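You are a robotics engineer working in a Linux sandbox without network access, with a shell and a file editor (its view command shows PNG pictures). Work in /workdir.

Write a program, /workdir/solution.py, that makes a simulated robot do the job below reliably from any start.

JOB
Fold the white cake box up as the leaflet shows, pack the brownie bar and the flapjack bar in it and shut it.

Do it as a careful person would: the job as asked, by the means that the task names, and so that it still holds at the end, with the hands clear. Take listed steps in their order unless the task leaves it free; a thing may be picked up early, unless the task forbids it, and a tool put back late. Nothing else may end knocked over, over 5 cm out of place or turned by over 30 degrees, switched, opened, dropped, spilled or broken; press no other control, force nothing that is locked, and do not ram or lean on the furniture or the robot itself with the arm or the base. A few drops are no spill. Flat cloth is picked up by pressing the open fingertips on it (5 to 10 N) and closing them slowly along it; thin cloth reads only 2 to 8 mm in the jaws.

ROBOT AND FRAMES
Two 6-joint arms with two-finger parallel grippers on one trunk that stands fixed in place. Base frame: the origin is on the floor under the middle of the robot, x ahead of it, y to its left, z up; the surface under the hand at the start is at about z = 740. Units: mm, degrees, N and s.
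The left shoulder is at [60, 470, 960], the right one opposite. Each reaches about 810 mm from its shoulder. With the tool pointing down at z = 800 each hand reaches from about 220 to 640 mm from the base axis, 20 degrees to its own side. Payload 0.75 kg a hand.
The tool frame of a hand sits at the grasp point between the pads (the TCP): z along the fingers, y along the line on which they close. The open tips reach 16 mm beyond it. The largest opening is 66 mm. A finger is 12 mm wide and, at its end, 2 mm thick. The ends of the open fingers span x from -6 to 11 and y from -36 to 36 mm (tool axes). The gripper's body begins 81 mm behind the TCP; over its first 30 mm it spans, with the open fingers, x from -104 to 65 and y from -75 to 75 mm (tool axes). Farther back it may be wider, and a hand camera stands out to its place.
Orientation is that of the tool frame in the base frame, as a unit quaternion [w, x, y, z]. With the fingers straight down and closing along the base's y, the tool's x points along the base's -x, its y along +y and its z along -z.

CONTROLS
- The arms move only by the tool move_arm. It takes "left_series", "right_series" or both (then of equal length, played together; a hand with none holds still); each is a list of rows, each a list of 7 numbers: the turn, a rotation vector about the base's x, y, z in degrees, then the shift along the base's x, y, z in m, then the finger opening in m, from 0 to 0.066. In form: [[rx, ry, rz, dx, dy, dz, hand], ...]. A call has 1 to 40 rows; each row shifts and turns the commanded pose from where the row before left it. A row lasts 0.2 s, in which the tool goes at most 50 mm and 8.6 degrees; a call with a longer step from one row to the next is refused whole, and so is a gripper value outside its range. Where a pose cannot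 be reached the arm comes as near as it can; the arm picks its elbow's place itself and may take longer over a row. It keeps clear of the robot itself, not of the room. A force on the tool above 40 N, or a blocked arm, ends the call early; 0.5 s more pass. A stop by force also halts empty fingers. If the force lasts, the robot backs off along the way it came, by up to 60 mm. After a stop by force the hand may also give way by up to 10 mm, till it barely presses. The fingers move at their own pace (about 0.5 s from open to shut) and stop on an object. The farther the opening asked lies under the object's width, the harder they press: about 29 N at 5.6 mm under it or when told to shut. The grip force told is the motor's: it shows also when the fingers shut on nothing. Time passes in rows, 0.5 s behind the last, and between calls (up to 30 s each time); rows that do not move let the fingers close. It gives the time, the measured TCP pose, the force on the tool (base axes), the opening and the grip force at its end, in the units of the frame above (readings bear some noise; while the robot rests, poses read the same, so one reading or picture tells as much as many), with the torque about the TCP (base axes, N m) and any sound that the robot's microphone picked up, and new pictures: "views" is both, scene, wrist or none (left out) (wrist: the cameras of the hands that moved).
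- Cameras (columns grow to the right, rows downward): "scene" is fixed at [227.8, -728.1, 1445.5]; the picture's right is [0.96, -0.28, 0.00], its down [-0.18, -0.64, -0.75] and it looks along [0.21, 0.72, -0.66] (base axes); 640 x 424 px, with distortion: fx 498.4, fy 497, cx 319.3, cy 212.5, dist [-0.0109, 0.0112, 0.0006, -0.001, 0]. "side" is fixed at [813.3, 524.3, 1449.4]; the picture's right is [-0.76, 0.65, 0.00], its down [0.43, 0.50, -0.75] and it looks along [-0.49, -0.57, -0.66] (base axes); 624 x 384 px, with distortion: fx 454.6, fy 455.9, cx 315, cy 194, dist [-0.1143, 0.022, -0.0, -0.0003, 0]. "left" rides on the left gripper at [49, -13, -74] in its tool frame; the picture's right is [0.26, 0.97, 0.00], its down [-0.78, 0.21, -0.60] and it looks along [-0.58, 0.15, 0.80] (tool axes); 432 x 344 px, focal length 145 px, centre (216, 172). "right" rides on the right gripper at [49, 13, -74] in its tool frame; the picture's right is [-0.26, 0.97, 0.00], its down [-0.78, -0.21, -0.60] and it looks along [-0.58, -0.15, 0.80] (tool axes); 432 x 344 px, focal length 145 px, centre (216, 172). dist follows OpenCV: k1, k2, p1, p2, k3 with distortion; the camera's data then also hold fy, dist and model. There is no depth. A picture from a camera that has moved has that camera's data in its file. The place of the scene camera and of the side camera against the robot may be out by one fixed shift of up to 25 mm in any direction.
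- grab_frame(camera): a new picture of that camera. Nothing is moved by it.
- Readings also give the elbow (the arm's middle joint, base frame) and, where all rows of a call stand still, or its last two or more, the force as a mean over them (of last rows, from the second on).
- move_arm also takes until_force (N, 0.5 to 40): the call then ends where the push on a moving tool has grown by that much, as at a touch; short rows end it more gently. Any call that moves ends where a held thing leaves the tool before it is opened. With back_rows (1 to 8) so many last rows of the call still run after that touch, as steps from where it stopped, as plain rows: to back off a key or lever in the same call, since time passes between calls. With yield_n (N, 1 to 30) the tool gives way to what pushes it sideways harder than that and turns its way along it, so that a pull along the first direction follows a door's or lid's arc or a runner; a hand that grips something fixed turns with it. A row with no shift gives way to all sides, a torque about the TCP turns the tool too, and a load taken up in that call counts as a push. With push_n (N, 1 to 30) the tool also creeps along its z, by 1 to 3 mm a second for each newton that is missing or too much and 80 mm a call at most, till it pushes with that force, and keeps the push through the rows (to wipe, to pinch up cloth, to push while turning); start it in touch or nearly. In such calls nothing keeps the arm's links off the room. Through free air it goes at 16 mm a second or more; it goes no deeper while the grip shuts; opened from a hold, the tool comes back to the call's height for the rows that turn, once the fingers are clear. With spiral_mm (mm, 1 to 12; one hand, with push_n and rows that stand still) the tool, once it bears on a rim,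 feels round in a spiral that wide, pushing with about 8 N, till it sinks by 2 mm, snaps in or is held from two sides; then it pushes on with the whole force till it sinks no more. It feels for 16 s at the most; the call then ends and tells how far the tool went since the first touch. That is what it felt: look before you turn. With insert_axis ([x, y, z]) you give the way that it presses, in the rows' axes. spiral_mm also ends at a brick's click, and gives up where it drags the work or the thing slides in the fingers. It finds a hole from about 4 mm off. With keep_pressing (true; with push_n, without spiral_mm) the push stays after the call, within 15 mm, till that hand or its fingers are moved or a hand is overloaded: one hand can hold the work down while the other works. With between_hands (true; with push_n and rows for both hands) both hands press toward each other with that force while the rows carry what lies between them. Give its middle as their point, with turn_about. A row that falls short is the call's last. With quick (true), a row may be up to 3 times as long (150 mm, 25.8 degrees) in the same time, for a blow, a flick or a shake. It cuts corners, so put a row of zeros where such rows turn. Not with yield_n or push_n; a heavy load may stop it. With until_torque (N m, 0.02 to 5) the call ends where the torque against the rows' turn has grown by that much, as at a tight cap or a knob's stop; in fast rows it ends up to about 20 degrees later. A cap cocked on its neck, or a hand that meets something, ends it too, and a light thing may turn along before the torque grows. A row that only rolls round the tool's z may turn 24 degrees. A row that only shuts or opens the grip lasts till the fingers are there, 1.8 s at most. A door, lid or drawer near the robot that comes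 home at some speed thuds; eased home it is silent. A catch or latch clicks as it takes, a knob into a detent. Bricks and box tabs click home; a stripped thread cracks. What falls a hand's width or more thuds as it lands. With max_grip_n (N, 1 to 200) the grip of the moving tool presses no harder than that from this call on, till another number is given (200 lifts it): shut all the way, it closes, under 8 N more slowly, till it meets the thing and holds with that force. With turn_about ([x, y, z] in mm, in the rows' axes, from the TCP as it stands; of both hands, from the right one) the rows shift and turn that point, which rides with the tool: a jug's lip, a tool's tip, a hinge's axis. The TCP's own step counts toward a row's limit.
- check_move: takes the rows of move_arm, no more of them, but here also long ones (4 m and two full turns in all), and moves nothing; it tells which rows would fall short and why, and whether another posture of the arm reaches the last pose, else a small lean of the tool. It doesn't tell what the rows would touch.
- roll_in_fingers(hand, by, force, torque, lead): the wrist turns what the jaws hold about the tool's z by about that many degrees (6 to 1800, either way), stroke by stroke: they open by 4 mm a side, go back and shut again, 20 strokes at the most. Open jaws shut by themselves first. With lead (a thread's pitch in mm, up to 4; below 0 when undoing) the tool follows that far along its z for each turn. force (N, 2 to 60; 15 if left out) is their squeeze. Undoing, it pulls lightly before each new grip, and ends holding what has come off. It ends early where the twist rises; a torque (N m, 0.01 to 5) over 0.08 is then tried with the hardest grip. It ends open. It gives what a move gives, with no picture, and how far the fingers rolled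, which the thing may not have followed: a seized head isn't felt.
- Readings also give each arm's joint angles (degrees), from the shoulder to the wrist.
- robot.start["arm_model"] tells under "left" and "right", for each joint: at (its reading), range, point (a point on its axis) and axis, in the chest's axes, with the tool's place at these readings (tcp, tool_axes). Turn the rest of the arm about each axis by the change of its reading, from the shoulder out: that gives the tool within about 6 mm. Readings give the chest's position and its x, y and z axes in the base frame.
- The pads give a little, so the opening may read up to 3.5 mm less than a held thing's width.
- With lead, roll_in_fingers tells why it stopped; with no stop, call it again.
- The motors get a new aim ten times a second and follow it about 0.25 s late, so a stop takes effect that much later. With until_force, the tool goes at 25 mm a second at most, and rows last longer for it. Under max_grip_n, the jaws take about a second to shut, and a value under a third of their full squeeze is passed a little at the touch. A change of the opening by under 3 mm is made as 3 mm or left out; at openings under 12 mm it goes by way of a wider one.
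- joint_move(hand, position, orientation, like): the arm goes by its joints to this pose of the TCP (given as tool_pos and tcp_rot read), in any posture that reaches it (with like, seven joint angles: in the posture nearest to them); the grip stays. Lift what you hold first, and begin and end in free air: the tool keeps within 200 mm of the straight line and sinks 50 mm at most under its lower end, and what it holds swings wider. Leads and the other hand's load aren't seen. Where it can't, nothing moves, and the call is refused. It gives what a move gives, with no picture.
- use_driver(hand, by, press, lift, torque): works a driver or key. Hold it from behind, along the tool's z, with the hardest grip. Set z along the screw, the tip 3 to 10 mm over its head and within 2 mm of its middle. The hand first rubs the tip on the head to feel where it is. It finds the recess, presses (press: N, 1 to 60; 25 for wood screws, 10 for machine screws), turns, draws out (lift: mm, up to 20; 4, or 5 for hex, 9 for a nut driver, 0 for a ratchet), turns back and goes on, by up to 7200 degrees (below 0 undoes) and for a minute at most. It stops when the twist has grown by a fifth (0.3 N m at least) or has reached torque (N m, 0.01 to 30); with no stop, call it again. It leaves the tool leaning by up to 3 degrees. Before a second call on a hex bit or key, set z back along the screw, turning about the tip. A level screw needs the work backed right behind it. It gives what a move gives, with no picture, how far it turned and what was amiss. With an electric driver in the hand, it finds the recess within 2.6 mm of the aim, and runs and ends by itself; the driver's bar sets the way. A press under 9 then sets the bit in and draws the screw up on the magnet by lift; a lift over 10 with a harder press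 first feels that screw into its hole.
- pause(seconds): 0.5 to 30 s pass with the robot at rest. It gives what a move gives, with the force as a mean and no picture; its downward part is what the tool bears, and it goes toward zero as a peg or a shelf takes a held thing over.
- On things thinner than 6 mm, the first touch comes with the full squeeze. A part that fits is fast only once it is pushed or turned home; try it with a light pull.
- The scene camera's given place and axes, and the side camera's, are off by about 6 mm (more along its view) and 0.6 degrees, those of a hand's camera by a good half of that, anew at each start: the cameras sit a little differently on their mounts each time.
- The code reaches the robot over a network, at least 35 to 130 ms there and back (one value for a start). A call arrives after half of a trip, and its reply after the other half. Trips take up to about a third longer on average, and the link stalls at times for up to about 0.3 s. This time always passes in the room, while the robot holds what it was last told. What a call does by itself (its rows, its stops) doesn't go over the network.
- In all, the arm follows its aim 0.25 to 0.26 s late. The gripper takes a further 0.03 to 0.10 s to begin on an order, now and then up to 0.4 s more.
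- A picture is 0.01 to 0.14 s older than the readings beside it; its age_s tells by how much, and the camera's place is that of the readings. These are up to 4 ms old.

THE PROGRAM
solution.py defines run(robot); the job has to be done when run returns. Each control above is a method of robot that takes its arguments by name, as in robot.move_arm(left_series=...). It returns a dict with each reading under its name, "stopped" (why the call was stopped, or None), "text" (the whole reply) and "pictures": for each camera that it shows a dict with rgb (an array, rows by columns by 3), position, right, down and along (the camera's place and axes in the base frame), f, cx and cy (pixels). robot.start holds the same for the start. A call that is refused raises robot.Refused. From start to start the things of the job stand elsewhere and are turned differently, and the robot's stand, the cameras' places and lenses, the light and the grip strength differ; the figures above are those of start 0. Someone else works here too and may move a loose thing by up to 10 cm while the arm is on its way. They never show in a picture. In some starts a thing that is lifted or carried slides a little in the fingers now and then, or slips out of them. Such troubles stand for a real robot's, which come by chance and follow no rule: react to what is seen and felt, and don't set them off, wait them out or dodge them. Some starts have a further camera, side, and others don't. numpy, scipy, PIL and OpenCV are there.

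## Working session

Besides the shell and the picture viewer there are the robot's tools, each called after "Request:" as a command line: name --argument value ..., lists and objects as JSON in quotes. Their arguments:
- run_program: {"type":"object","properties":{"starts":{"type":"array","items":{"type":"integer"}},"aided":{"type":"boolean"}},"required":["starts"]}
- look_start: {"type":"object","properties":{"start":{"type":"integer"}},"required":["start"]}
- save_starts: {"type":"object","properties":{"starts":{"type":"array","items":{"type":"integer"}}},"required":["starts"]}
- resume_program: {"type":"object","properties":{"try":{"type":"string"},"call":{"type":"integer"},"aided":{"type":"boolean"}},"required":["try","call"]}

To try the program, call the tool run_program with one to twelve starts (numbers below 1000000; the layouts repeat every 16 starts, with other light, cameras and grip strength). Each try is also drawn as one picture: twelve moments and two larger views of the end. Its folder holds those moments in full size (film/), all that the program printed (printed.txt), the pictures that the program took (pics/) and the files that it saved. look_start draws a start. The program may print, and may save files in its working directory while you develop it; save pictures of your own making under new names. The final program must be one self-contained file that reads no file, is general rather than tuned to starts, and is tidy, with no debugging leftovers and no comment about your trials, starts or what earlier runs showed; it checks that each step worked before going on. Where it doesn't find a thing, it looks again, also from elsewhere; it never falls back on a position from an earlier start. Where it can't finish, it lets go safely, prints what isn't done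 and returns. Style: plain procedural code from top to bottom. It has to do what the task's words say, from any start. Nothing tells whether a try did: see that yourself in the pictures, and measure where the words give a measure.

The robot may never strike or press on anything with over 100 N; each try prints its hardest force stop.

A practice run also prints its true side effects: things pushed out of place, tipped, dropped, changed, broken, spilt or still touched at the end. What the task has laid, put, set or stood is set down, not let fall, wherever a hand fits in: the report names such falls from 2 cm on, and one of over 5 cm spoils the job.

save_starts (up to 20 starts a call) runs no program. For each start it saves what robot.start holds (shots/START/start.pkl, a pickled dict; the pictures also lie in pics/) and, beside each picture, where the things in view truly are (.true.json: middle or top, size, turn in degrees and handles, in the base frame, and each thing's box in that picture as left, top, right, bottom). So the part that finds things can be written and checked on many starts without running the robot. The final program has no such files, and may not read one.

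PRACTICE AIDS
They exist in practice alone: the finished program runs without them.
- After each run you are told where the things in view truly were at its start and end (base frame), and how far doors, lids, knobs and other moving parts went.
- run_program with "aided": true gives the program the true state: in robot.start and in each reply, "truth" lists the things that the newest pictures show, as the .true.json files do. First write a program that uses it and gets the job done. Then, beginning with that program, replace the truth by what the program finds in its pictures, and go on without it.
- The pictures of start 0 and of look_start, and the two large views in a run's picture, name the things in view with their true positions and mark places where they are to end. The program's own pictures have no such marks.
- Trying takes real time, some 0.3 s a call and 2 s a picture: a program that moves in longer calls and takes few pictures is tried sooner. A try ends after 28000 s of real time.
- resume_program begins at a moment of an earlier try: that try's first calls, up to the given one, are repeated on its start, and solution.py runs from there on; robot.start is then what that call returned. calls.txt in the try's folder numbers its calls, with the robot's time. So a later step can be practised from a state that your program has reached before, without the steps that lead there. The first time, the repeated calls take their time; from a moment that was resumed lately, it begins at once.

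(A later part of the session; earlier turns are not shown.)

View /workdir/v/leaf.png

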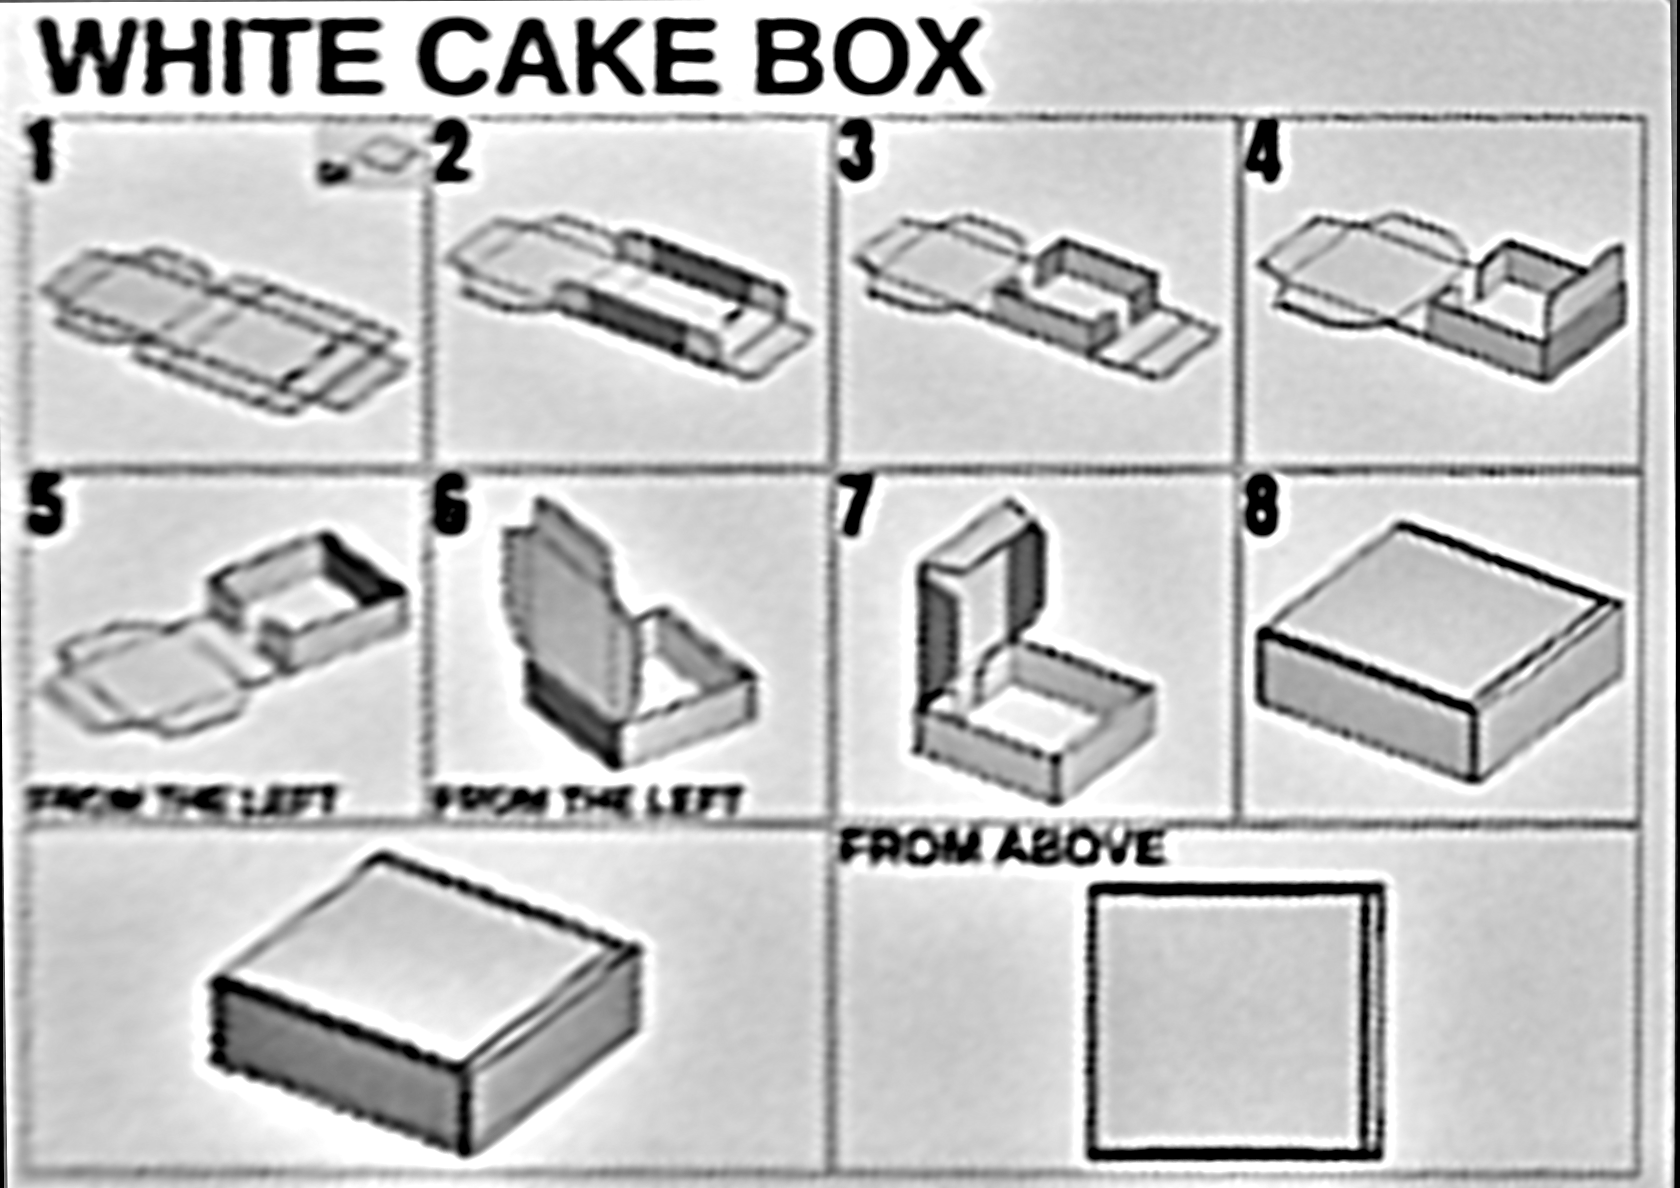

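```bash
cd /workdir; cat > geo.py <<'E'
import json,glob,numpy as np,collections,pickle,cv2
D=collections.defaultdict(list)
poses={}
for s in range(16):
    th={}
    for f in glob.glob(f'shots/{s}/pics/*.true.json'):
        for t in json.load(open(f))['things']: th[t['name']]=t
    b=th['white cake box']; c=np.array(b['centre'][:2])
    # refine yaw from far pivots
    v=np.array(th['white cake box inner wall']['pivot'][:2])-np.array(th['white cake box lid']['centre'][:2])
    ey=v/np.linalg.norm(v); ex=np.array([ey[1],-ey[0]])
    poses[s]=(c,ex,ey)
    for n,t in th.items():
        if 'cake' not in n: continue
        for k in ('centre','pivot','top'):
            if k in t: p=np.array(t[k]); D[n,k].append([(p[:2]-c)@ex,(p[:2]-c)@ey,p[2]])
        if 'handles' in t:
            p=np.array(t['handles'][0]); D[n,'h'].append([(p[:2]-c)@ex,(p[:2]-c)@ey,p[2]])
        if 'now' in t: D[n,'now'].append([t['now'],*t['shut_open']])
    print(s,c,np.degrees(np.arctan2(ex[1],ex[0])).round(1),[ (n,t['centre'],t['yaw']) for n,t in th.items() if 'cake' not in n and 'bar' not in n])
for k in sorted(D): print(k,len(D[k]),np.mean(D[k],0).round(1),np.std(D[k],0).round(1))
pickle.dump(poses,open('poses.pkl','wb'))
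def proj(p,P):
    q=P-p['position']; x=q@p['right']/(q@p['along']); y=q@p['down']/(q@p['along'])
    if 'dist' in p:
        k1,k2,p1,p2,k3=p['dist']; r=x*x+y*y; g=1+k1*r+k2*r*r+k3*r**3
        x,y=x*g+2*p1*x*y+p2*(r+2*x*x),y*g+p1*(r+2*y*y)+2*p2*x*y
    return p['f']*x+p['cx'],p.get('fy',p['f'])*y+p['cy']
out=[]
S=2.5
for s in (0,1,8,14,7):
    p=pickle.load(open(f'shots/{s}/start.pkl','rb'))['pictures']['scene']
    c,ex,ey=poses[s]
    Y,X=np.meshgrid(np.arange(240,-400,-1/S),np.arange(170,-170,-1/S))
    P=np.dstack([c[0]+X*ex[0]+Y*ey[0],c[1]+X*ex[1]+Y*ey[1],np.full(X.shape,743.)])
    u,v=proj(p,P)
    w=cv2.remap(p['rgb'],u.astype('f4'),v.astype('f4'),cv2.INTER_CUBIC)
    g=w[:,:,0].astype('f4'); g/=np.percentile(g,85)
    if out:
        Wm=np.eye(3,dtype='f4')
        for sg in (12,3): _,Wm=cv2.findTransformECC(cv2.GaussianBlur(out[0],(0,0),sg),cv2.GaussianBlur(g,(0,0),sg),Wm,cv2.MOTION_HOMOGRAPHY,(3,60,1e-6),None,1)
        g=cv2.warpPerspective(g,Wm,g.shape[::-1],flags=cv2.INTER_LINEAR+cv2.WARP_INVERSE_MAP)
    out.append(g)
g=np.mean(out,0)
cv2.imwrite('v/blank.png',np.clip((g-0.3)*330,0,255).astype('u1'))
E
python3 geo.py
```

```text
0 [415. -58.] 19.0 []
1 [371. -75.] 25.8 []
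2 [ 419. -128.] 23.2 []
3 [361. -89.] 16.6 []
4 [449. -41.] -29.9 []Traceback (most recent call last):
  File "/workdir/geo.py", line 10, in <module>
    v=np.array(th['white cake box inner wall']['pivot'][:2])-np.array(th['white cake box lid']['centre'][:2])
                                                                      ~~^^^^^^^^^^^^^^^^^^^^^^
KeyError: 'white cake box lid'
```

View /workdir/v/blank.png

```text
The path /workdir/v/blank.png does not exist. Please provide a valid path.
```

```bash
cd /workdir; sed -i "s/^    # refine yaw from far pivots/    if 'white cake box lid' not in th or 'white cake box inner wall' not in th: continue/" geo.py; python3 geo.py
```

```text
0 [415. -58.] 19.0 []
1 [371. -75.] 25.8 []
2 [ 419. -128.] 23.2 []
3 [361. -89.] 16.6 []
4 [449. -41.] -29.9 []
7 [ 342. -123.] 27.5 []
8 [ 388. -192.] 14.6 []
9 [292. -20.] 29.5 []
10 [425. -81.] -4.5 []
11 [358. -59.] -22.4 []
12 [ 343. -166.] -20.0 []
13 [ 364. -102.] -23.6 []
14 [ 395. -107.] -20.2 []
15 [448. -91.] 2.0 []
('white cake box', 'centre') 14 [  0.    0.  741.1] [0.  0.  0.3]
('white cake box back wall', 'centre') 14 [-2.000e-01 -1.133e+02  7.411e+02] [0.5 0.4 0.3]
('white cake box back wall', 'now') 14 [ 0. 90.  0.] [0. 0. 0.]
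('white cake box back wall', 'pivot') 14 [ 1.000e-01 -8.670e+01  7.411e+02] [0.5 0.4 0.3]
('white cake box front wall', 'centre') 14 [  0.  113.6 741.1] [0.4 0.4 0.3]
('white cake box front wall', 'now') 14 [ 0. 90.  0.] [0. 0. 0.]
('white cake box front wall', 'pivot') 14 [-2.000e-01  8.670e+01  7.411e+02] [0.5 0.5 0.3]
('white cake box inner wall', 'centre') 14 [-1.000e-01  1.725e+02  7.411e+02] [0.4 0.3 0.3]
('white cake box inner wall', 'h') 14 [  0.  190.7 741. ] [0.4 0.5 0. ]
('white cake box inner wall', 'now') 14 [ 0. 90.  0.] [0. 0. 0.]
('white cake box inner wall', 'pivot') 14 [-1.000e-01  1.463e+02  7.411e+02] [0.3 0.4 0.3]
('white cake box inside', 'top') 14 [-1.00e-01 -1.80e+00  7.43e+02] [0.5 0.4 0. ]
('white cake box left back ear', 'centre') 14 [ 108.  -112.7  741.1] [0.5 0.4 0.3]
('white cake box left back ear', 'h') 14 [  97.4 -135.2  741.1] [0.4 0.5 0.3]
('white cake box left back ear', 'now') 14 [ 0. 90.  0.] [0. 0. 0.]
('white cake box left back ear', 'pivot') 14 [108.6 -83.3 741.1] [0.4 0.4 0.3]
('white cake box left front ear', 'centre') 12 [108.  112.5 741.1] [0.4 0.3 0.3]
('white cake box left front ear', 'h') 12 [ 97.6 135.  741.1] [0.4 0.4 0.3]
('white cake box left front ear', 'now') 12 [ 0. 90.  0.] [0. 0. 0.]
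('white cake box left front ear', 'pivot') 12 [108.8  83.1 741.1] [0.4 0.4 0.3]
('white cake box left lid wing', 'centre') 4 [  97.7 -224.4  741. ] [0.2 0.3 0. ]
('white cake box left lid wing', 'h') 4 [ 113.9 -237.   741. ] [0.2 0.5 0. ]
('white cake box left lid wing', 'now') 4 [ 0. 90.  0.] [0. 0. 0.]
('white cake box left lid wing', 'pivot') 4 [  77.  -221.1  741. ] [0.4 0.3 0. ]
('white cake box left side', 'centre') 14 [ 1.082e+02 -1.000e-01  7.411e+02] [0.5 0.5 0.3]
('white cake box left side', 'now') 14 [ 0. 90.  0.] [0. 0. 0.]
('white cake box left side', 'pivot') 14 [ 8.160e+01 -1.000e-01  7.411e+02] [0.5 0.5 0.3]
('white cake box lid', 'centre') 14 [-1.000e-01 -2.214e+02  7.410e+02] [0.3 0.5 0. ]
('white cake box lid', 'now') 14 [ 0. 90.  0.] [0. 0. 0.]
('white cake box lid', 'pivot') 14 [-2.000e-01 -1.397e+02  7.410e+02] [0.5 0.5 0. ]
('white cake box right back ear', 'centre') 14 [-108.1 -112.5  741.1] [0.4 0.5 0.3]
('white cake box right back ear', 'h') 14 [-104.  -135.2  741.1] [0.4 0.5 0.3]
('white cake box right back ear', 'now') 14 [ 0. 90.  0.] [0. 0. 0.]
('white cake box right back ear', 'pivot') 14 [-108.9  -83.2  741.1] [0.4 0.5 0.3]
('white cake box right front ear', 'centre') 14 [-108.1  112.6  741.1] [0.2 0.4 0.3]
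('white cake box right front ear', 'h') 14 [-103.7  135.1  741.1] [0.4 0.5 0.3]
('white cake box right front ear', 'now') 14 [ 0. 90.  0.] [0. 0. 0.]
('white cake box right front ear', 'pivot') 14 [-108.8   83.2  741.1] [0.4 0.4 0.3]
('white cake box right lid wing', 'centre') 13 [ -97.6 -224.6  741.1] [0.6 0.5 0.3]
('white cake box right lid wing', 'h') 13 [-114.2 -237.1  741.1] [0.5 0.4 0.3]
('white cake box right lid wing', 'now') 13 [ 0. 90.  0.] [0. 0. 0.]
('white cake box right lid wing', 'pivot') 13 [ -77.2 -221.4  741. ] [0.4 0.4 0. ]
('white cake box right side', 'centre') 14 [-108.3   -0.   741.1] [0.4 0.4 0.3]
('white cake box right side', 'now') 14 [ 0. 90.  0.] [0. 0. 0.]
('white cake box right side', 'pivot') 14 [-81.4   0.  741.1] [0.2 0.5 0.3]
('white cake box wall top', 'centre') 13 [ -0.  143.2 741.1] [0.3 0.6 0.3]
('white cake box wall top', 'now') 13 [ 0. 90.  0.] [0. 0. 0.]
('white cake box wall top', 'pivot') 13 [ -0.  139.7 741.1] [0.4 0.5 0.3]
```

View /workdir/v/blank.png

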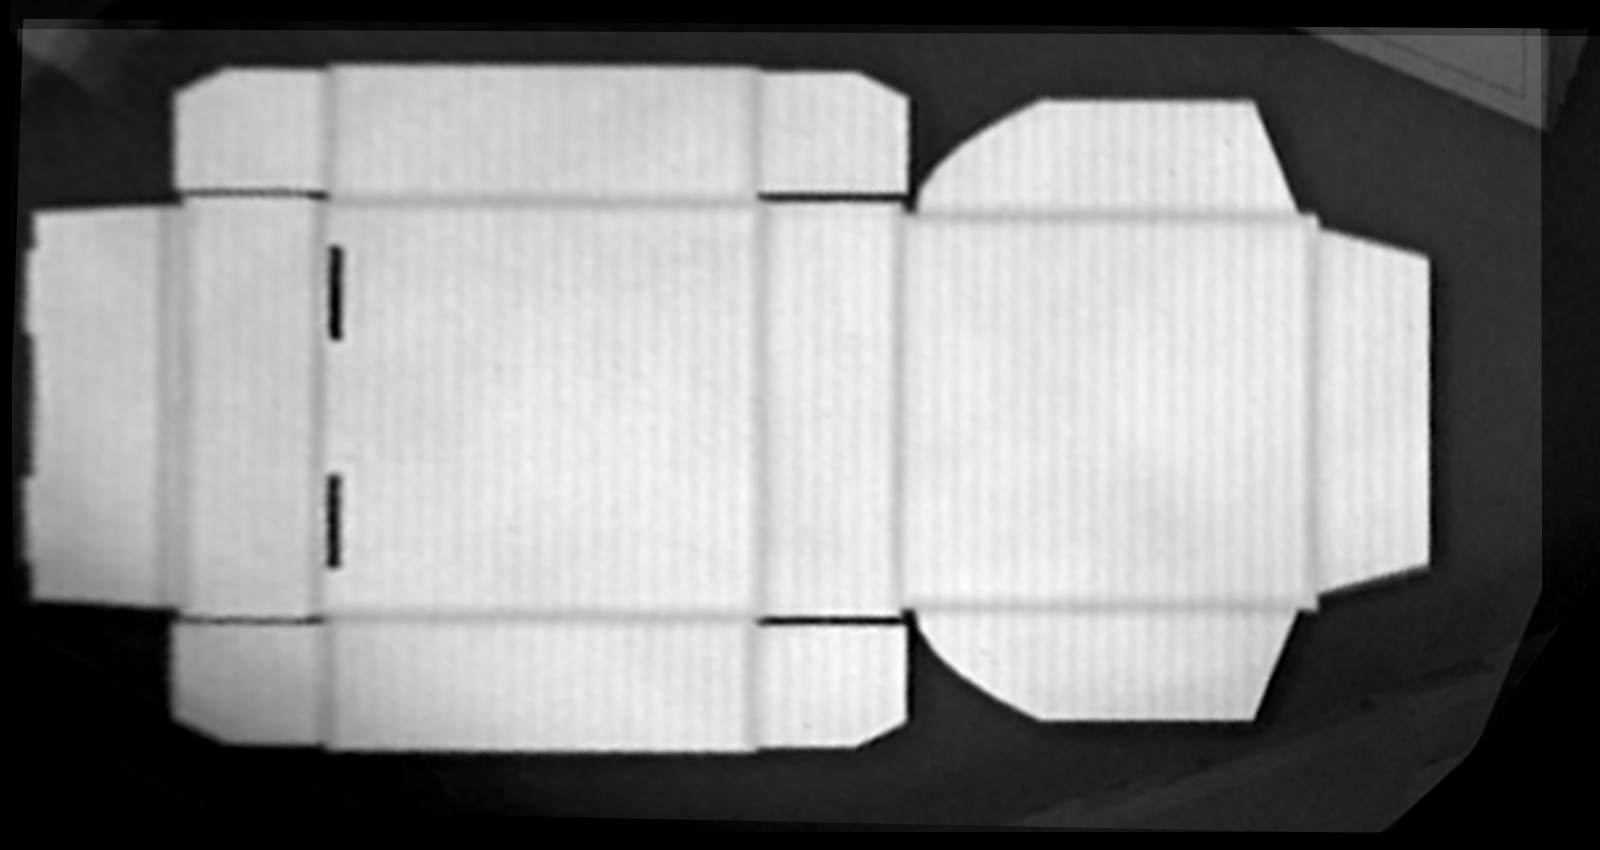

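```bash
cd /workdir; mkdir -p exp; cat > lib0.py <<'E'
import numpy as np, pickle, cv2, time
from scipy.spatial.transform import Rotation as Rot
np.set_printoptions(precision=1, suppress=True, linewidth=200)
LOG=[]
S={}
def unit(v): v=np.array(v,float); return v/np.linalg.norm(v)
def pose(r,h):
    q=r[h+'_tcp_rot']; return np.array(r[h+'_tool_pos'],float), Rot.from_quat([q[1],q[2],q[3],q[0]]).as_matrix()
def frame(z,y):
    z=unit(z); y=np.array(y,float); y=unit(y-z*(y@z)); return np.column_stack([np.cross(y,z),y,z])
def init(robot):
    S['robot']=robot; S['r']=robot.start
    for h in ('left','right'):
        p,R=pose(robot.start,h); S[h]=[p,R,robot.start[h+'_width']]
def note(r,tag=''):
    S['r']={**S['r'],**r}; LOG.append((tag,r,{h:[np.copy(a) for a in S[h]] for h in('left','right')}))
def show(h,tag=''):
    r=S['r']; p,R=pose(r,h)
    print(f"{tag} t={r['t']} {h} p={p} d={p-S[h][0]} dR={np.degrees(Rot.from_matrix(R@S[h][1].T).as_rotvec())} F={r[h+'_wrist_force']} w={r[h+'_width']} J={r[h+'_joint angles']} stop={r.get('stopped')}")
def rows_to(cur,way,step,turn):
    rows=[]; p0,R0,w0=cur
    for p,R,w in way:
        p=p0 if p is None else np.array(p,float); R=R0 if R is None else R; w=w0 if w is None else w
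        rv=np.degrees(Rot.from_matrix(R@R0.T).as_rotvec())
        n=max(1,int(np.ceil(max(np.linalg.norm(p-p0)/step,np.linalg.norm(rv)/turn))))
        rows+= [[*map(float,rv/n),*map(float,(p-p0)/n/1000),w/1000]]*n
        p0,R0,w0=p,R,w
    return rows,[p0,R0,w0]
def go(left=None,right=None,step=30,turn=7,tag='',**kw):
    ser={}
    for h,way in (('left',left),('right',right)):
        if way is None: continue
        if isinstance(way,tuple): way=[way]
        ser[h],S[h]=rows_to(S[h],way,step,turn)
    n=max(len(v) for v in ser.values())
    for h in ser: ser[h]=ser[h]+[[0,0,0,0,0,0,S[h][2]/1000]]*(n-len(ser[h]))
    for i in range(0,n,40):
        k=dict(kw)
        if i+40<n: k.pop('views',None)
        r=S['robot'].move_arm(**{h+'_series':v[i:i+40] for h,v in ser.items()},**k)
        note(r,tag)
        if r['stopped']: break
    for h in ser: show(h,tag)
    return r
def grab(c,tag=''):
    r=S['robot'].grab_frame(camera=c); note(r,tag); return r
def truth(r=None):
    r=r or S['r']; t=r.get('truth',[])
    if isinstance(t,dict): t=t['things']
    return {a['name'].replace('white cake box ','').replace('white cake ',''):a for a in t}
def angles(tag=''):
    t=truth(); b=t.get('box',{})
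    print(tag,'BOX',b.get('centre'),b.get('yaw'),b.get('tilt'),{k:v['now'] for k,v in t.items() if 'now' in v})
def dump():
    pickle.dump(LOG,open('log.pkl','wb'))
E
cat > mk.sh <<'E'
#!/bin/bash
cat "$@" > /workdir/solution.py; python3 -m py_compile /workdir/solution.py
E
chmod +x mk.sh
cat > exp/e1.py <<'E'
def run(robot):
    init(robot); print(robot.start.get('truth') is not None, [m for m in dir(robot) if not m.startswith('_')])
    import os; print(os.getcwd(), os.listdir('.'))
    D=frame([0,0,-1],[0,1,0])
    t0=time.time()
    r=go(left=([330,250,950],D,0),right=([350,-200,950],D,66),tag='a'); print(r['text'], time.time()-t0)
    for i in range(3): go(left=(None,None,None),right=(None,None,None),tag='still')
    for i in range(4): go(right=(S['right'][0]+[0,2,0],None,None),tag='y2')
    for i in range(4): go(right=(S['right'][0]+[0,-2,0],None,None),tag='-y2')
    for i in range(4): go(right=(S['right'][0]+[0,0,2],None,None),tag='z2')
    for i in range(4): go(right=(S['right'][0]+[0,0,-2],None,None),tag='-z2')
    # look at the right gripper with the left camera
    go(left=([330,120,950],frame([0,-1,-0.5],[1,0,0]),66),right=([330,-100,880],D,66),tag='b',views='both')
    go(right=([330,-100,880],frame([0,0,-1],[1,0,0]),66),tag='c',views='both')
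    go(right=(None,None,0),tag='d',views='both')
    r=go(right=([400,-150,800],frame([0.3,0.3,-1],[0,1,0]),0),left=([330,250,950],D,0),tag='e',views='both')
    r=go(right=([400,-150,740],None,None),step=5,until_force=5,tag='touch',views='wrist'); print(r['text'])
    r=go(right=(None,None,None),tag='still')
    r=go(right=(S['right'][0]+[0,0,20],None,None),tag='up')
    print(time.time()-t0)
    dump()
E
./mk.sh lib0.py exp/e1.py
```

```text
(no output)
```

Request:
run_program --starts '[10]' --aided true

```text
start 10: the program ran to its end; ended at 33 s after 27 calls; force stops 0; side effects: none; picture: runs/002_start10/film.png
truly, at the start (base frame, mm): white cake box middle [425.0, -81.0, 741.0], turned 176.0 degrees; brownie bar middle [322.0, 174.0, 749.0], turned -9.0 degrees; white cake box inside top [425.0, -83.0, 743.0], turned 176.0 degrees; flapjack bar middle [457.0, 212.0, 749.0], turned -56.0 degrees; white cake box right side middle [317.0, -73.0, 741.0], turned to -0.0 degrees (shut 90.0, open 0.0); white cake box right back ear middle [309.0, -185.0, 741.0], turned to 0.0 degrees (shut 90.0, open 0.0); white cake box inner wall middle [439.0, 91.0, 741.0], turned to -0.0 degrees (shut 90.0, open 0.0); white cake box back wall middle [417.0, -194.0, 741.0], turned to -0.0 degrees (shut 90.0, open 0.0); white cake box right front ear middle [326.0, 39.0, 741.0], turned to -0.0 degrees (shut 90.0, open 0.0); white cake box wall top middle [436.0, 61.0, 741.0], turned to -0.0 degrees (shut 90.0, open 0.0); white cake box front wall middle [434.0, 32.0, 741.0], turned to -0.0 degrees (shut 90.0, open 0.0); white cake box right lid wing middle [311.0, -298.0, 741.0], turned to 0.0 degrees (shut 90.0, open 0.0); white cake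 box left side middle [533.0, -90.0, 741.0], turned to -0.0 degrees (shut 90.0, open 0.0); white cake box lid middle [408.0, -302.0, 741.0], turned to 0.0 degrees (shut 90.0, open 0.0); white cake box left back ear middle [524.0, -202.0, 741.0], turned to 0.0 degrees (shut 90.0, open 0.0); white cake box left front ear middle [542.0, 23.0, 741.0], turned to -0.0 degrees (shut 90.0, open 0.0)
truly, at the end (base frame, mm): white cake box middle [425.0, -81.0, 741.0], turned 176.0 degrees; brownie bar middle [322.0, 174.0, 749.0], turned -9.0 degrees; white cake box inside top [425.0, -83.0, 743.0], turned 176.0 degrees; flapjack bar middle [457.0, 212.0, 749.0], turned -56.0 degrees; white cake box back wall middle [417.0, -194.0, 741.0], turned to -0.0 degrees (shut 90.0, open 0.0); white cake box right back ear middle [309.0, -185.0, 741.0], turned to 0.0 degrees (shut 90.0, open 0.0); white cake box right side middle [317.0, -73.0, 741.0], turned to -0.0 degrees (shut 90.0, open 0.0); white cake box left back ear middle [524.0, -202.0, 741.0], turned to 0.0 degrees (shut 90.0, open 0.0); white cake box left side middle [533.0, -90.0, 741.0], turned to -0.0 degrees (shut 90.0, open 0.0); white cake box lid middle [408.0, -302.0, 741.0], turned to 0.0 degrees (shut 90.0, open 0.0); white cake box right lid wing middle [311.0, -298.0, 741.0], turned to 0.0 degrees (shut 90.0, open 0.0); white cake box front wall middle [434.0, 32.0, 741.0], turned to -0.0 degrees (shut 90.0, open 0.0); white cake box left lid wing middle [505.0, -313.0, 741.0], turned to 0.0 degrees (shut 90.0, open 0.0); white cake box right front ear middle [326.0, 39.0, 741.0], turned to -0.0 degrees (shut 90.0, open 0.0); white cake box wall top middle [436.0, 61.0, 741.0], turned to -0.0 degrees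 (shut 90.0, open 0.0); white cake box left front ear middle [542.0, 23.0, 741.0], turned to -0.0 degrees (shut 90.0, open 0.0)
truly, parts that move: white cake box right side turns from 90 (shut) to 0 (open) degrees: -0 at the start, -0 to -0 on the way, -0 at the end; white cake box right back ear turns from 90 (shut) to 0 (open) degrees: 0 at the start, 0 to 0 on the way, 0 at the end; white cake box inner wall turns from 90 (shut) to 0 (open) degrees: -0 at the start, -0 to -0 on the way, -0 at the end; white cake box back wall turns from 90 (shut) to 0 (open) degrees: -0 at the start, -0 to -0 on the way, -0 at the end; white cake box right front ear turns from 90 (shut) to 0 (open) degrees: -0 at the start, -0 to -0 on the way, -0 at the end; white cake box wall top turns from 90 (shut) to 0 (open) degrees: -0 at the start, -0 to -0 on the way, -0 at the end; white cake box front wall turns from 90 (shut) to 0 (open) degrees: -0 at the start, -0 to -0 on the way, -0 at the end; white cake box right lid wing turns from 90 (shut) to 0 (open) degrees: 0 at the start, 0 to 0 on the way, 0 at the end
.5 951. ] d=[-2.9  2.5  1. ] dR=[ 0.1  0.9 -0.4] F=[-10.2, 5.0, 1.9] w=65.9 J=[32.1, 8.2, 0.0, 125.5, 89.7, 49.9, -125.1] stop=None
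b t=20.1 right p=[ 327.4 -104.4  882.7] d=[-2.6 -4.4  2.7] dR=[ 0.1 -0.2  0. ] F=[-6.6, -10.9, 1.0] w=65.9 J=[53.8, 24.7, 0.0, 89.9, 0.0, 65.2, 53.8] stop=None
c t=23.3 right p=[ 328.2 -103.2  884. ] d=[-1.8 -3.2  4. ] dR=[-1.4 -0.2  0.5] F=[-8.6, -12.9, -0.4] w=65.9 J=[54.3, 25.5, 0.0, 88.3, -1.1, 67.0, 144.2] stop=None
d t=24.7 right p=[ 328.7 -103.3  884. ] d=[-1.3 -3.3  4. ] dR=[-1.4 -0.4  0.2] F=[-4.1, -7.4, 1.1] w=0.0 J=[54.3, 25.6, 0.0, 88.3, -1.3, 67.0, 144.6] stop=None
e t=28.5 left p=[327.5 250.3 953.1] d=[-2.5  0.3  3.1] dR=[-0.2 -0.3 -0.3] F=[-9.4, 6.6, -3.8] w=0.0 J=[39.4, 0.9, 0.0, 109.8, 0.0, 69.0, 39.1] stop=None
e t=28.5 right p=[ 397.6 -151.4  803.5] d=[-2.4 -1.4  3.5] dR=[ 0.4 -0.1  0. ] F=[4.0, 5.4, 0.6] w=0.0 J=[42.9, 25.1, 0.0, 112.0, 3.3, 19.7, 37.6] stop=None
touch t=31.0 right p=[ 398.5 -151.3  767.1] d=[-1.5 -1.3 27.1] dR=[ 0.9 -0.4 -0.2] F=[5.1, 3.2, -5.7] w=0.0 J=[42.8, 30.3, 0.0, 112.5, 4.8, 13.4, 36.1] stop=stopped in row 10 (right hand): the force on the tool changed by as much as was asked; the commanded pose now lies on the row's line, as far along as the tool got
t: 31.0
left_tool_pos: [328.0, 250.6, 953.5]
left_tcp_rot: [0.002, 0.001, 1.0, -0.001]
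left_wrist_force: [-1.4, -0.2, -0.7]
left_ft_torque: [0.0, -0.1, -0.04]
left_width: 0.0
left_grip_force: 21.2
left_joint angles: [39.4, 1.0, 0.0, 109.6, 0.0, 69.2, 39.2]
left_elbow: [110.0, 429.1, 1259.0]
right_tool_pos: [398.5, -151.3, 767.1]
right_tcp_rot: [0.148, -0.018, 0.978, 0.145]
right_wrist_force: [5.1, 3.2, -5.7]
right_ft_torque: [0.17, -0.27, 0.02]
right_width: 0.0
right_grip_force: 19.5
right_joint angles: [42.8, 30.3, 0.0, 112.5, 4.8, 13.4, 36.1]
right_elbow: [208.9, -331.9, 1188.9]
right joints allow a turn about the tool's z of: [140.0, -210.0]
chest position: [0.1, 0.0, 960.1]
chest axes: [[1.0, 0.0, 0.0], [0.0, 1.0, 0.0], [0.0, 0.0, 1.0]]
stopped in row 10 (right hand): the force on the tool changed by as much as was asked; the commanded pose now lies on the row's line, as far along as the tool got
still t=31.8 right p=[ 398.3 -151.4  767.1] d=[-1.7 -1.4 27.1] dR=[ 0.9 -0.4 -0.2] F=[4.5, 4.3, -5.6] w=0.0 J=[42.8, 30.3, 0.0, 112.5, 4.8, 13.4, 36.1] stop=None
up t=32.5 right p=[ 395.8 -153.2  778.8] d=[-4.2 -3.2 18.8] dR=[ 0.1  0.3 -0.1] F=[0.0, 1.0, -8.6] w=0.0 J=[42.8, 28.4, 0.0, 112.5, 4.2, 16.4, 36.7] stop=None
20.690460681915283
```

```bash
cd /workdir; ls -R runs/002_start10 | head -70; head -62 runs/002_start10/printed.txt | cut -c1-200; head -5 runs/002_start10/calls.txt | cut -c1-300
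```

```text
runs/002_start10:
calls.txt
film
film.png
log.pkl
pics
printed.txt
solution.py

runs/002_start10/film:
00_0s.png
01_5s.png
02_5s.png
03_11s.png
04_16s.png
05_20s.png
06_20s.png
07_23s.png
08_25s.png
09_28s.png
10_28s.png
11_33s.png

runs/002_start10/pics:
000_left.json
000_left.png
000_right.json
000_right.png
000_scene.json
000_scene.png
000_side.json
000_side.png
024_left.json
024_left.png
024_right.json
024_right.png
024_scene.json
024_scene.png
025_right.json
025_right.png
025_scene.json
025_scene.png
026_right.json
026_right.png
026_scene.json
026_scene.png
027_left.json
027_left.png
027_right.json
027_right.png
027_scene.json
027_scene.png
028_right.json
028_right.png
True ['Refused', 'start']
/workdir/runs/002_start10 ['.link', 'solution.py', 'printed.txt', 'pics']
a t=1.4 left p=[328.7 249.1 947.1] d=[-1.3 -0.9 -2.9] dR=[ 0.6  0.7 -0.1] F=[11.2, -10.1, 1.0] w=0.0 J=[39.4, 2.4, 0.0, 109.1, 0.0, 69.4, 39.2] stop=None
a t=1.4 right p=[ 348.9 -198.6  944.6] d=[-1.1  1.4 -5.4] dR=[-0.6  0.9  0.1] F=[10.9, 10.9, 0.1] w=65.9 J=[43.1, 11.2, 0.0, 98.0, 0.2, 71.9, 42.9] stop=None
t: 1.4
left_tool_pos: [328.7, 249.1, 947.1]
left_tcp_rot: [-0.006, 0.001, 1.0, 0.005]
left_wrist_force: [11.2, -10.1, 1.0]
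left_ft_torque: [0.11, 0.3, 0.06]
left_width: 0.0
left_grip_force: 20.7
left_joint angles: [39.4, 2.4, 0.0, 109.1, 0.0, 69.4, 39.2]
left_elbow: [116.0, 423.9, 1257.0]
right_tool_pos: [348.9, -198.6, 944.6]
right_tcp_rot: [-0.008, -0.001, 1.0, -0.005]
right_wrist_force: [10.9, 10.9, 0.1]
right_ft_torque: [-0.17, 0.16, -0.02]
right_width: 65.9
right_grip_force: 0.1
right_joint angles: [43.1, 11.2, 0.0, 98.0, 0.2, 71.9, 42.9]
right_elbow: [145.0, -390.1, 1242.9]
left joints allow a turn about the tool's z of: [210.0, -130.0]
right joints allow a turn about the tool's z of: [130.0, -210.0]
chest position: [0.1, 0.0, 960.1]
chest axes: [[1.0, 0.0, 0.0], [0.0, 1.0, 0.0], [0.0, 0.0, 1.0]] 0.7931644916534424
still t=2.1 left p=[328.7 249.2 946.9] d=[-1.3 -0.8 -3.1] dR=[ 0.6  0.7 -0.1] F=[10.7, -8.9, 0.6] w=0.0 J=[39.4, 2.4, 0.0, 109.2, 0.0, 69.3, 39.2] stop=None
still t=2.1 right p=[ 349.1 -199.2  943.9] d=[-0.9  0.8 -6.1] dR=[-0.6  0.8  0.1] F=[11.1, 10.5, -0.4] w=65.9 J=[43.1, 11.1, 0.0, 98.2, 0.2, 71.7, 42.9] stop=None
still t=2.9 left p=[328.7 249.2 946.8] d=[-1.3 -0.8 -3.2] dR=[ 0.6  0.6 -0.1] F=[10.1, -9.2, 1.8] w=0.0 J=[39.4, 2.4, 0.0, 109.2, 0.0, 69.2, 39.2] stop=None
still t=2.9 right p=[ 349.  -199.3  943.9] d=[-1.   0.7 -6.1] dR=[-0.6  0.8  0.1] F=[10.3, 10.7, -1.0] w=65.9 J=[43.1, 11.1, 0.0, 98.2, 0.2, 71.7, 42.9] stop=None
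still t=3.7 left p=[328.6 249.4 946.7] d=[-1.4 -0.6 -3.3] dR=[ 0.6  0.6 -0.1] F=[10.0, -7.9, 0.7] w=0.0 J=[39.4, 2.4, 0.0, 109.3, 0.0, 69.2, 39.2] stop=None
still t=3.7 right p=[ 349.  -199.4  944.1] d=[-1.   0.6 -5.9] dR=[-0.6  0.8  0.1] F=[10.3, 10.9, -0.6] w=65.9 J=[43.0, 11.0, 0.0, 98.2, 0.2, 71.7, 42.9] stop=None
y2 t=4.5 right p=[ 348.9 -199.5  944.2] d=[-1.1 -1.5 -5.8] dR=[-0.6  0.8  0.1] F=[6.3, 5.9, -1.9] w=65.9 J=[43.0, 11.0, 0.0, 98.3, 0.2, 71.7, 42.9] stop=None
y2 t=5.3 right p=[ 349.  -199.5  944.4] d=[-1.  -3.5 -5.6] dR=[-0.5  0.8  0.1] F=[-0.4, -1.9, -6.0] w=65.9 J=[43.0, 11.0, 0.0, 98.2, 0.2, 71.7, 42.9] stop=None
y2 t=6.0 right p=[ 348.2 -197.5  945.7] d=[-1.8 -3.5 -4.3] dR=[-0.3  0.6  0. ] F=[-2.1, -3.2, -6.6] w=65.9 J=[43.3, 11.0, 0.0, 98.0, 0.2, 71.8, 43.2] stop=None
y2 t=6.8 right p=[ 348.  -194.5  947.8] d=[-2.  -2.5 -2.2] dR=[-0.2  0.5  0. ] F=[-4.1, -5.7, -5.2] w=65.9 J=[43.6, 11.0, 0.0, 97.6, 0.2, 71.9, 43.5] stop=None
-y2 t=7.6 right p=[ 348.  -194.4  948. ] d=[-2.  -0.4 -2. ] dR=[-0.2  0.5  0. ] F=[2.1, 1.0, -1.8] w=65.9 J=[43.6, 11.0, 0.0, 97.6, 0.2, 71.9, 43.5] stop=None
-y2 t=8.4 right p=[ 348.3 -194.8  948. ] d=[-1.7  1.2 -2. ] dR=[-0.2  0.5  0. ] F=[6.3, 7.6, 0.7] w=65.9 J=[43.6, 11.0, 0.0, 97.6, 0.2, 71.9, 43.5] stop=None
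-y2 t=9.2 right p=[ 348.8 -196.3  947.3] d=[-1.2  1.7 -2.7] dR=[-0.3  0.6  0. ] F=[9.4, 10.0, 0.7] w=65.9 J=[43.4, 11.0, 0.0, 97.8, 0.2, 71.9, 43.3] stop=None
-y2 t=10.0 right p=[ 348.1 -199.2  944.9] d=[-1.9  0.8 -5.1] dR=[-0.5  0.7  0. ] F=[10.1, 11.8, 0.5] w=65.9 J=[43.2, 10.9, 0.0, 98.3, 0.2, 71.8, 43.0] stop=None
z2 t=10.8 right p=[ 348.1 -199.4  945.1] d=[-1.9  0.6 -6.9] dR=[-0.5  0.7  0. ] F=[7.4, 8.1, -3.1] w=65.9 J=[43.1, 10.9, 0.0, 98.3, 0.2, 71.8, 43.0] stop=None
z2 t=11.6 right p=[ 347.6 -200.7  946.3] d=[-2.4 -0.7 -7.7] dR=[-0.7  0.9  0. ] F=[4.3, 5.3, -5.1] w=65.9 J=[43.0, 10.7, 0.0, 98.3, 0.2, 72.2, 42.9] stop=None
z2 t=12.4 right p=[ 347.1 -201.3  946.7] d=[-2.9 -1.3 -9.3] dR=[-0.8  1.1  0. ] F=[0.5, 1.7, -7.7] w=65.9 J=[43.0, 10.7, 0.0, 98.3, 0.2, 72.4, 42.9] stop=None
z2 t=13.2 right p=[ 346.9 -201.3  948.2] d=[-3.1 -1.3 -9.8] dR=[-0.9  1.1  0. ] F=[-0.3, 1.0, -7.9] w=65.9 J=[43.0, 10.7, 0.0, 98.0, 0.2, 72.8, 42.9] stop=None
-z2 t=13.9 right p=[ 347.1 -201.2  948.5] d=[-2.9 -1.2 -7.5] dR=[-0.9  1.1  0. ] F=[4.1, 3.6, -4.4] w=65.9 J=[43.0, 10.6, 0.0, 97.9, 0.2, 72.8, 42.9] stop=None
-z2 t=14.7 right p=[ 348.5 -201.   948.5] d=[-1.5 -1.  -5.5] dR=[-0.6  0.8  0. ] F=[8.1, 8.1, -0.2] w=65.9 J=[42.9, 10.6, 0.0, 97.9, 0.2, 72.5, 42.8] stop=None
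-z2 t=15.5 right p=[ 349.  -200.6  948.5] d=[-1.  -0.6 -3.5] dR=[-0.5  0.7  0. ] F=[10.4, 9.4, 1.5] w=65.9 J=[42.9, 10.6, 0.0, 98.0, 0.2, 72.3, 42.8] stop=None
-z2 t=16.3 right p=[ 349.  -200.4  947.4] d=[-1.  -0.4 -2.6] dR=[-0.3  0.6  0. ] F=[9.9, 9.8, 1.0] w=65.9 J=[42.9, 10.6, 0.0, 98.3, 0.2, 71.9, 42.8] stop=None
b t=20.1 left p=[327.1 122.5 951. ] d=[-2.9  2.5  1. ] dR=[ 0.1  0.9 -0.4] F=[-10.2, 5.0, 1.9] w=65.9 J=[32.1, 8.2, 0.0, 125.5, 89.7, 49.9, -125.1] stop=None
b t=20.1 right p=[ 327.4 -104.4  882.7] d=[-2.6 -4.4  2.7] dR=[ 0.1 -0.2  0. ] F=[-6.6, -10.9, 1.0] w=65.9 J=[53.8, 24.7, 0.0, 89.9, 0.0, 65.2, 53.8] stop=None
c t=23.3 right p=[ 328.2 -103.2  884. ] d=[-1.8 -3.2  4. ] dR=[-1.4 -0.2  0.5] F=[-8.6, -12.9, -0.4] w=65.9 J=[54.3, 25.5, 0.0, 88.3, -1.1, 67.0, 144.2] stop=None
d t=24.7 right p=[ 328.7 -103.3  884. ] d=[-1.3 -3.3  4. ] dR=[-1.4 -0.4  0.2] F=[-4.1, -7.4, 1.1] w=0.0 J=[54.3, 25.6, 0.0, 88.3, -1.3, 67.0, 144.6] stop=None
e t=28.5 left p=[327.5 250.3 953.1] d=[-2.5  0.3  3.1] dR=[-0.2 -0.3 -0.3] F=[-9.4, 6.6, -3.8] w=0.0 J=[39.4, 0.9, 0.0, 109.8, 0.0, 69.0, 39.1] stop=None
e t=28.5 right p=[ 397.6 -151.4  803.5] d=[-2.4 -1.4  3.5] dR=[ 0.4 -0.1  0. ] F=[4.0, 5.4, 0.6] w=0.0 J=[42.9, 25.1, 0.0, 112.0, 3.3, 19.7, 37.6] stop=None
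touch t=31.0 right p=[ 398.5 -151.3  767.1] d=[-1.5 -1.3 27.1] dR=[ 0.9 -0.4 -0.2] F=[5.1, 3.2, -5.7] w=0.0 J=[42.8, 30.3, 0.0, 112.5, 4.8, 13.4, 36.1] stop=stopped in row 10 (right hand): the force o
t: 31.0
left_tool_pos: [328.0, 250.6, 953.5]
left_tcp_rot: [0.002, 0.001, 1.0, -0.001]
left_wrist_force: [-1.4, -0.2, -0.7]
left_ft_torque: [0.0, -0.1, -0.04]
left_width: 0.0
left_grip_force: 21.2
left_joint angles: [39.4, 1.0, 0.0, 109.6, 0.0, 69.2, 39.2]
1 1.4 s move_arm
2 2.1 s move_arm
3 2.9 s move_arm
4 3.7 s move_arm
5 4.5 s move_arm
```

```bash
cd /workdir; cat > mont.py <<'E'
import sys,cv2,numpy as np
# mont.py out cols scale files...
out,cols,sc=sys.argv[1],int(sys.argv[2]),float(sys.argv[3])
ims=[]
for f in sys.argv[4:]:
    crop=None
    if '@' in f: f,c=f.split('@'); crop=list(map(int,c.split(',')))
    im=cv2.imread(f)
    if crop: im=im[crop[1]:crop[3],crop[0]:crop[2]]
    im=(255*(im/255.)**0.7).astype('u1')
    im=cv2.resize(im,None,fx=sc,fy=sc,interpolation=cv2.INTER_CUBIC if sc>1 else cv2.INTER_AREA)
    cv2.putText(im,f.split('/')[-1][:-4],(3,12),0,0.42,(0,255,255),1); ims.append(im)
h=max(i.shape[0] for i in ims); w=max(i.shape[1] for i in ims)
M=np.zeros((h*((len(ims)+cols-1)//cols),w*cols,3),'u1')
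for k,i in enumerate(ims): M[k//cols*h:k//cols*h+i.shape[0],k%cols*w:k%cols*w+i.shape[1]]=i
cv2.imwrite(out,M)
E
P=runs/002_start10/pics; python3 mont.py v/a.png 3 1.2 $P/024_left.png $P/024_right.png $P/025_right.png $P/026_right.png $P/027_left.png $P/028_right.png; python3 mont.py v/b.png 3 2.2 $P/024_scene.png@200,60,440,300 $P/025_scene.png@200,60,440,300 $P/026_scene.png@200,60,440,300
```

```text
(no output)
```

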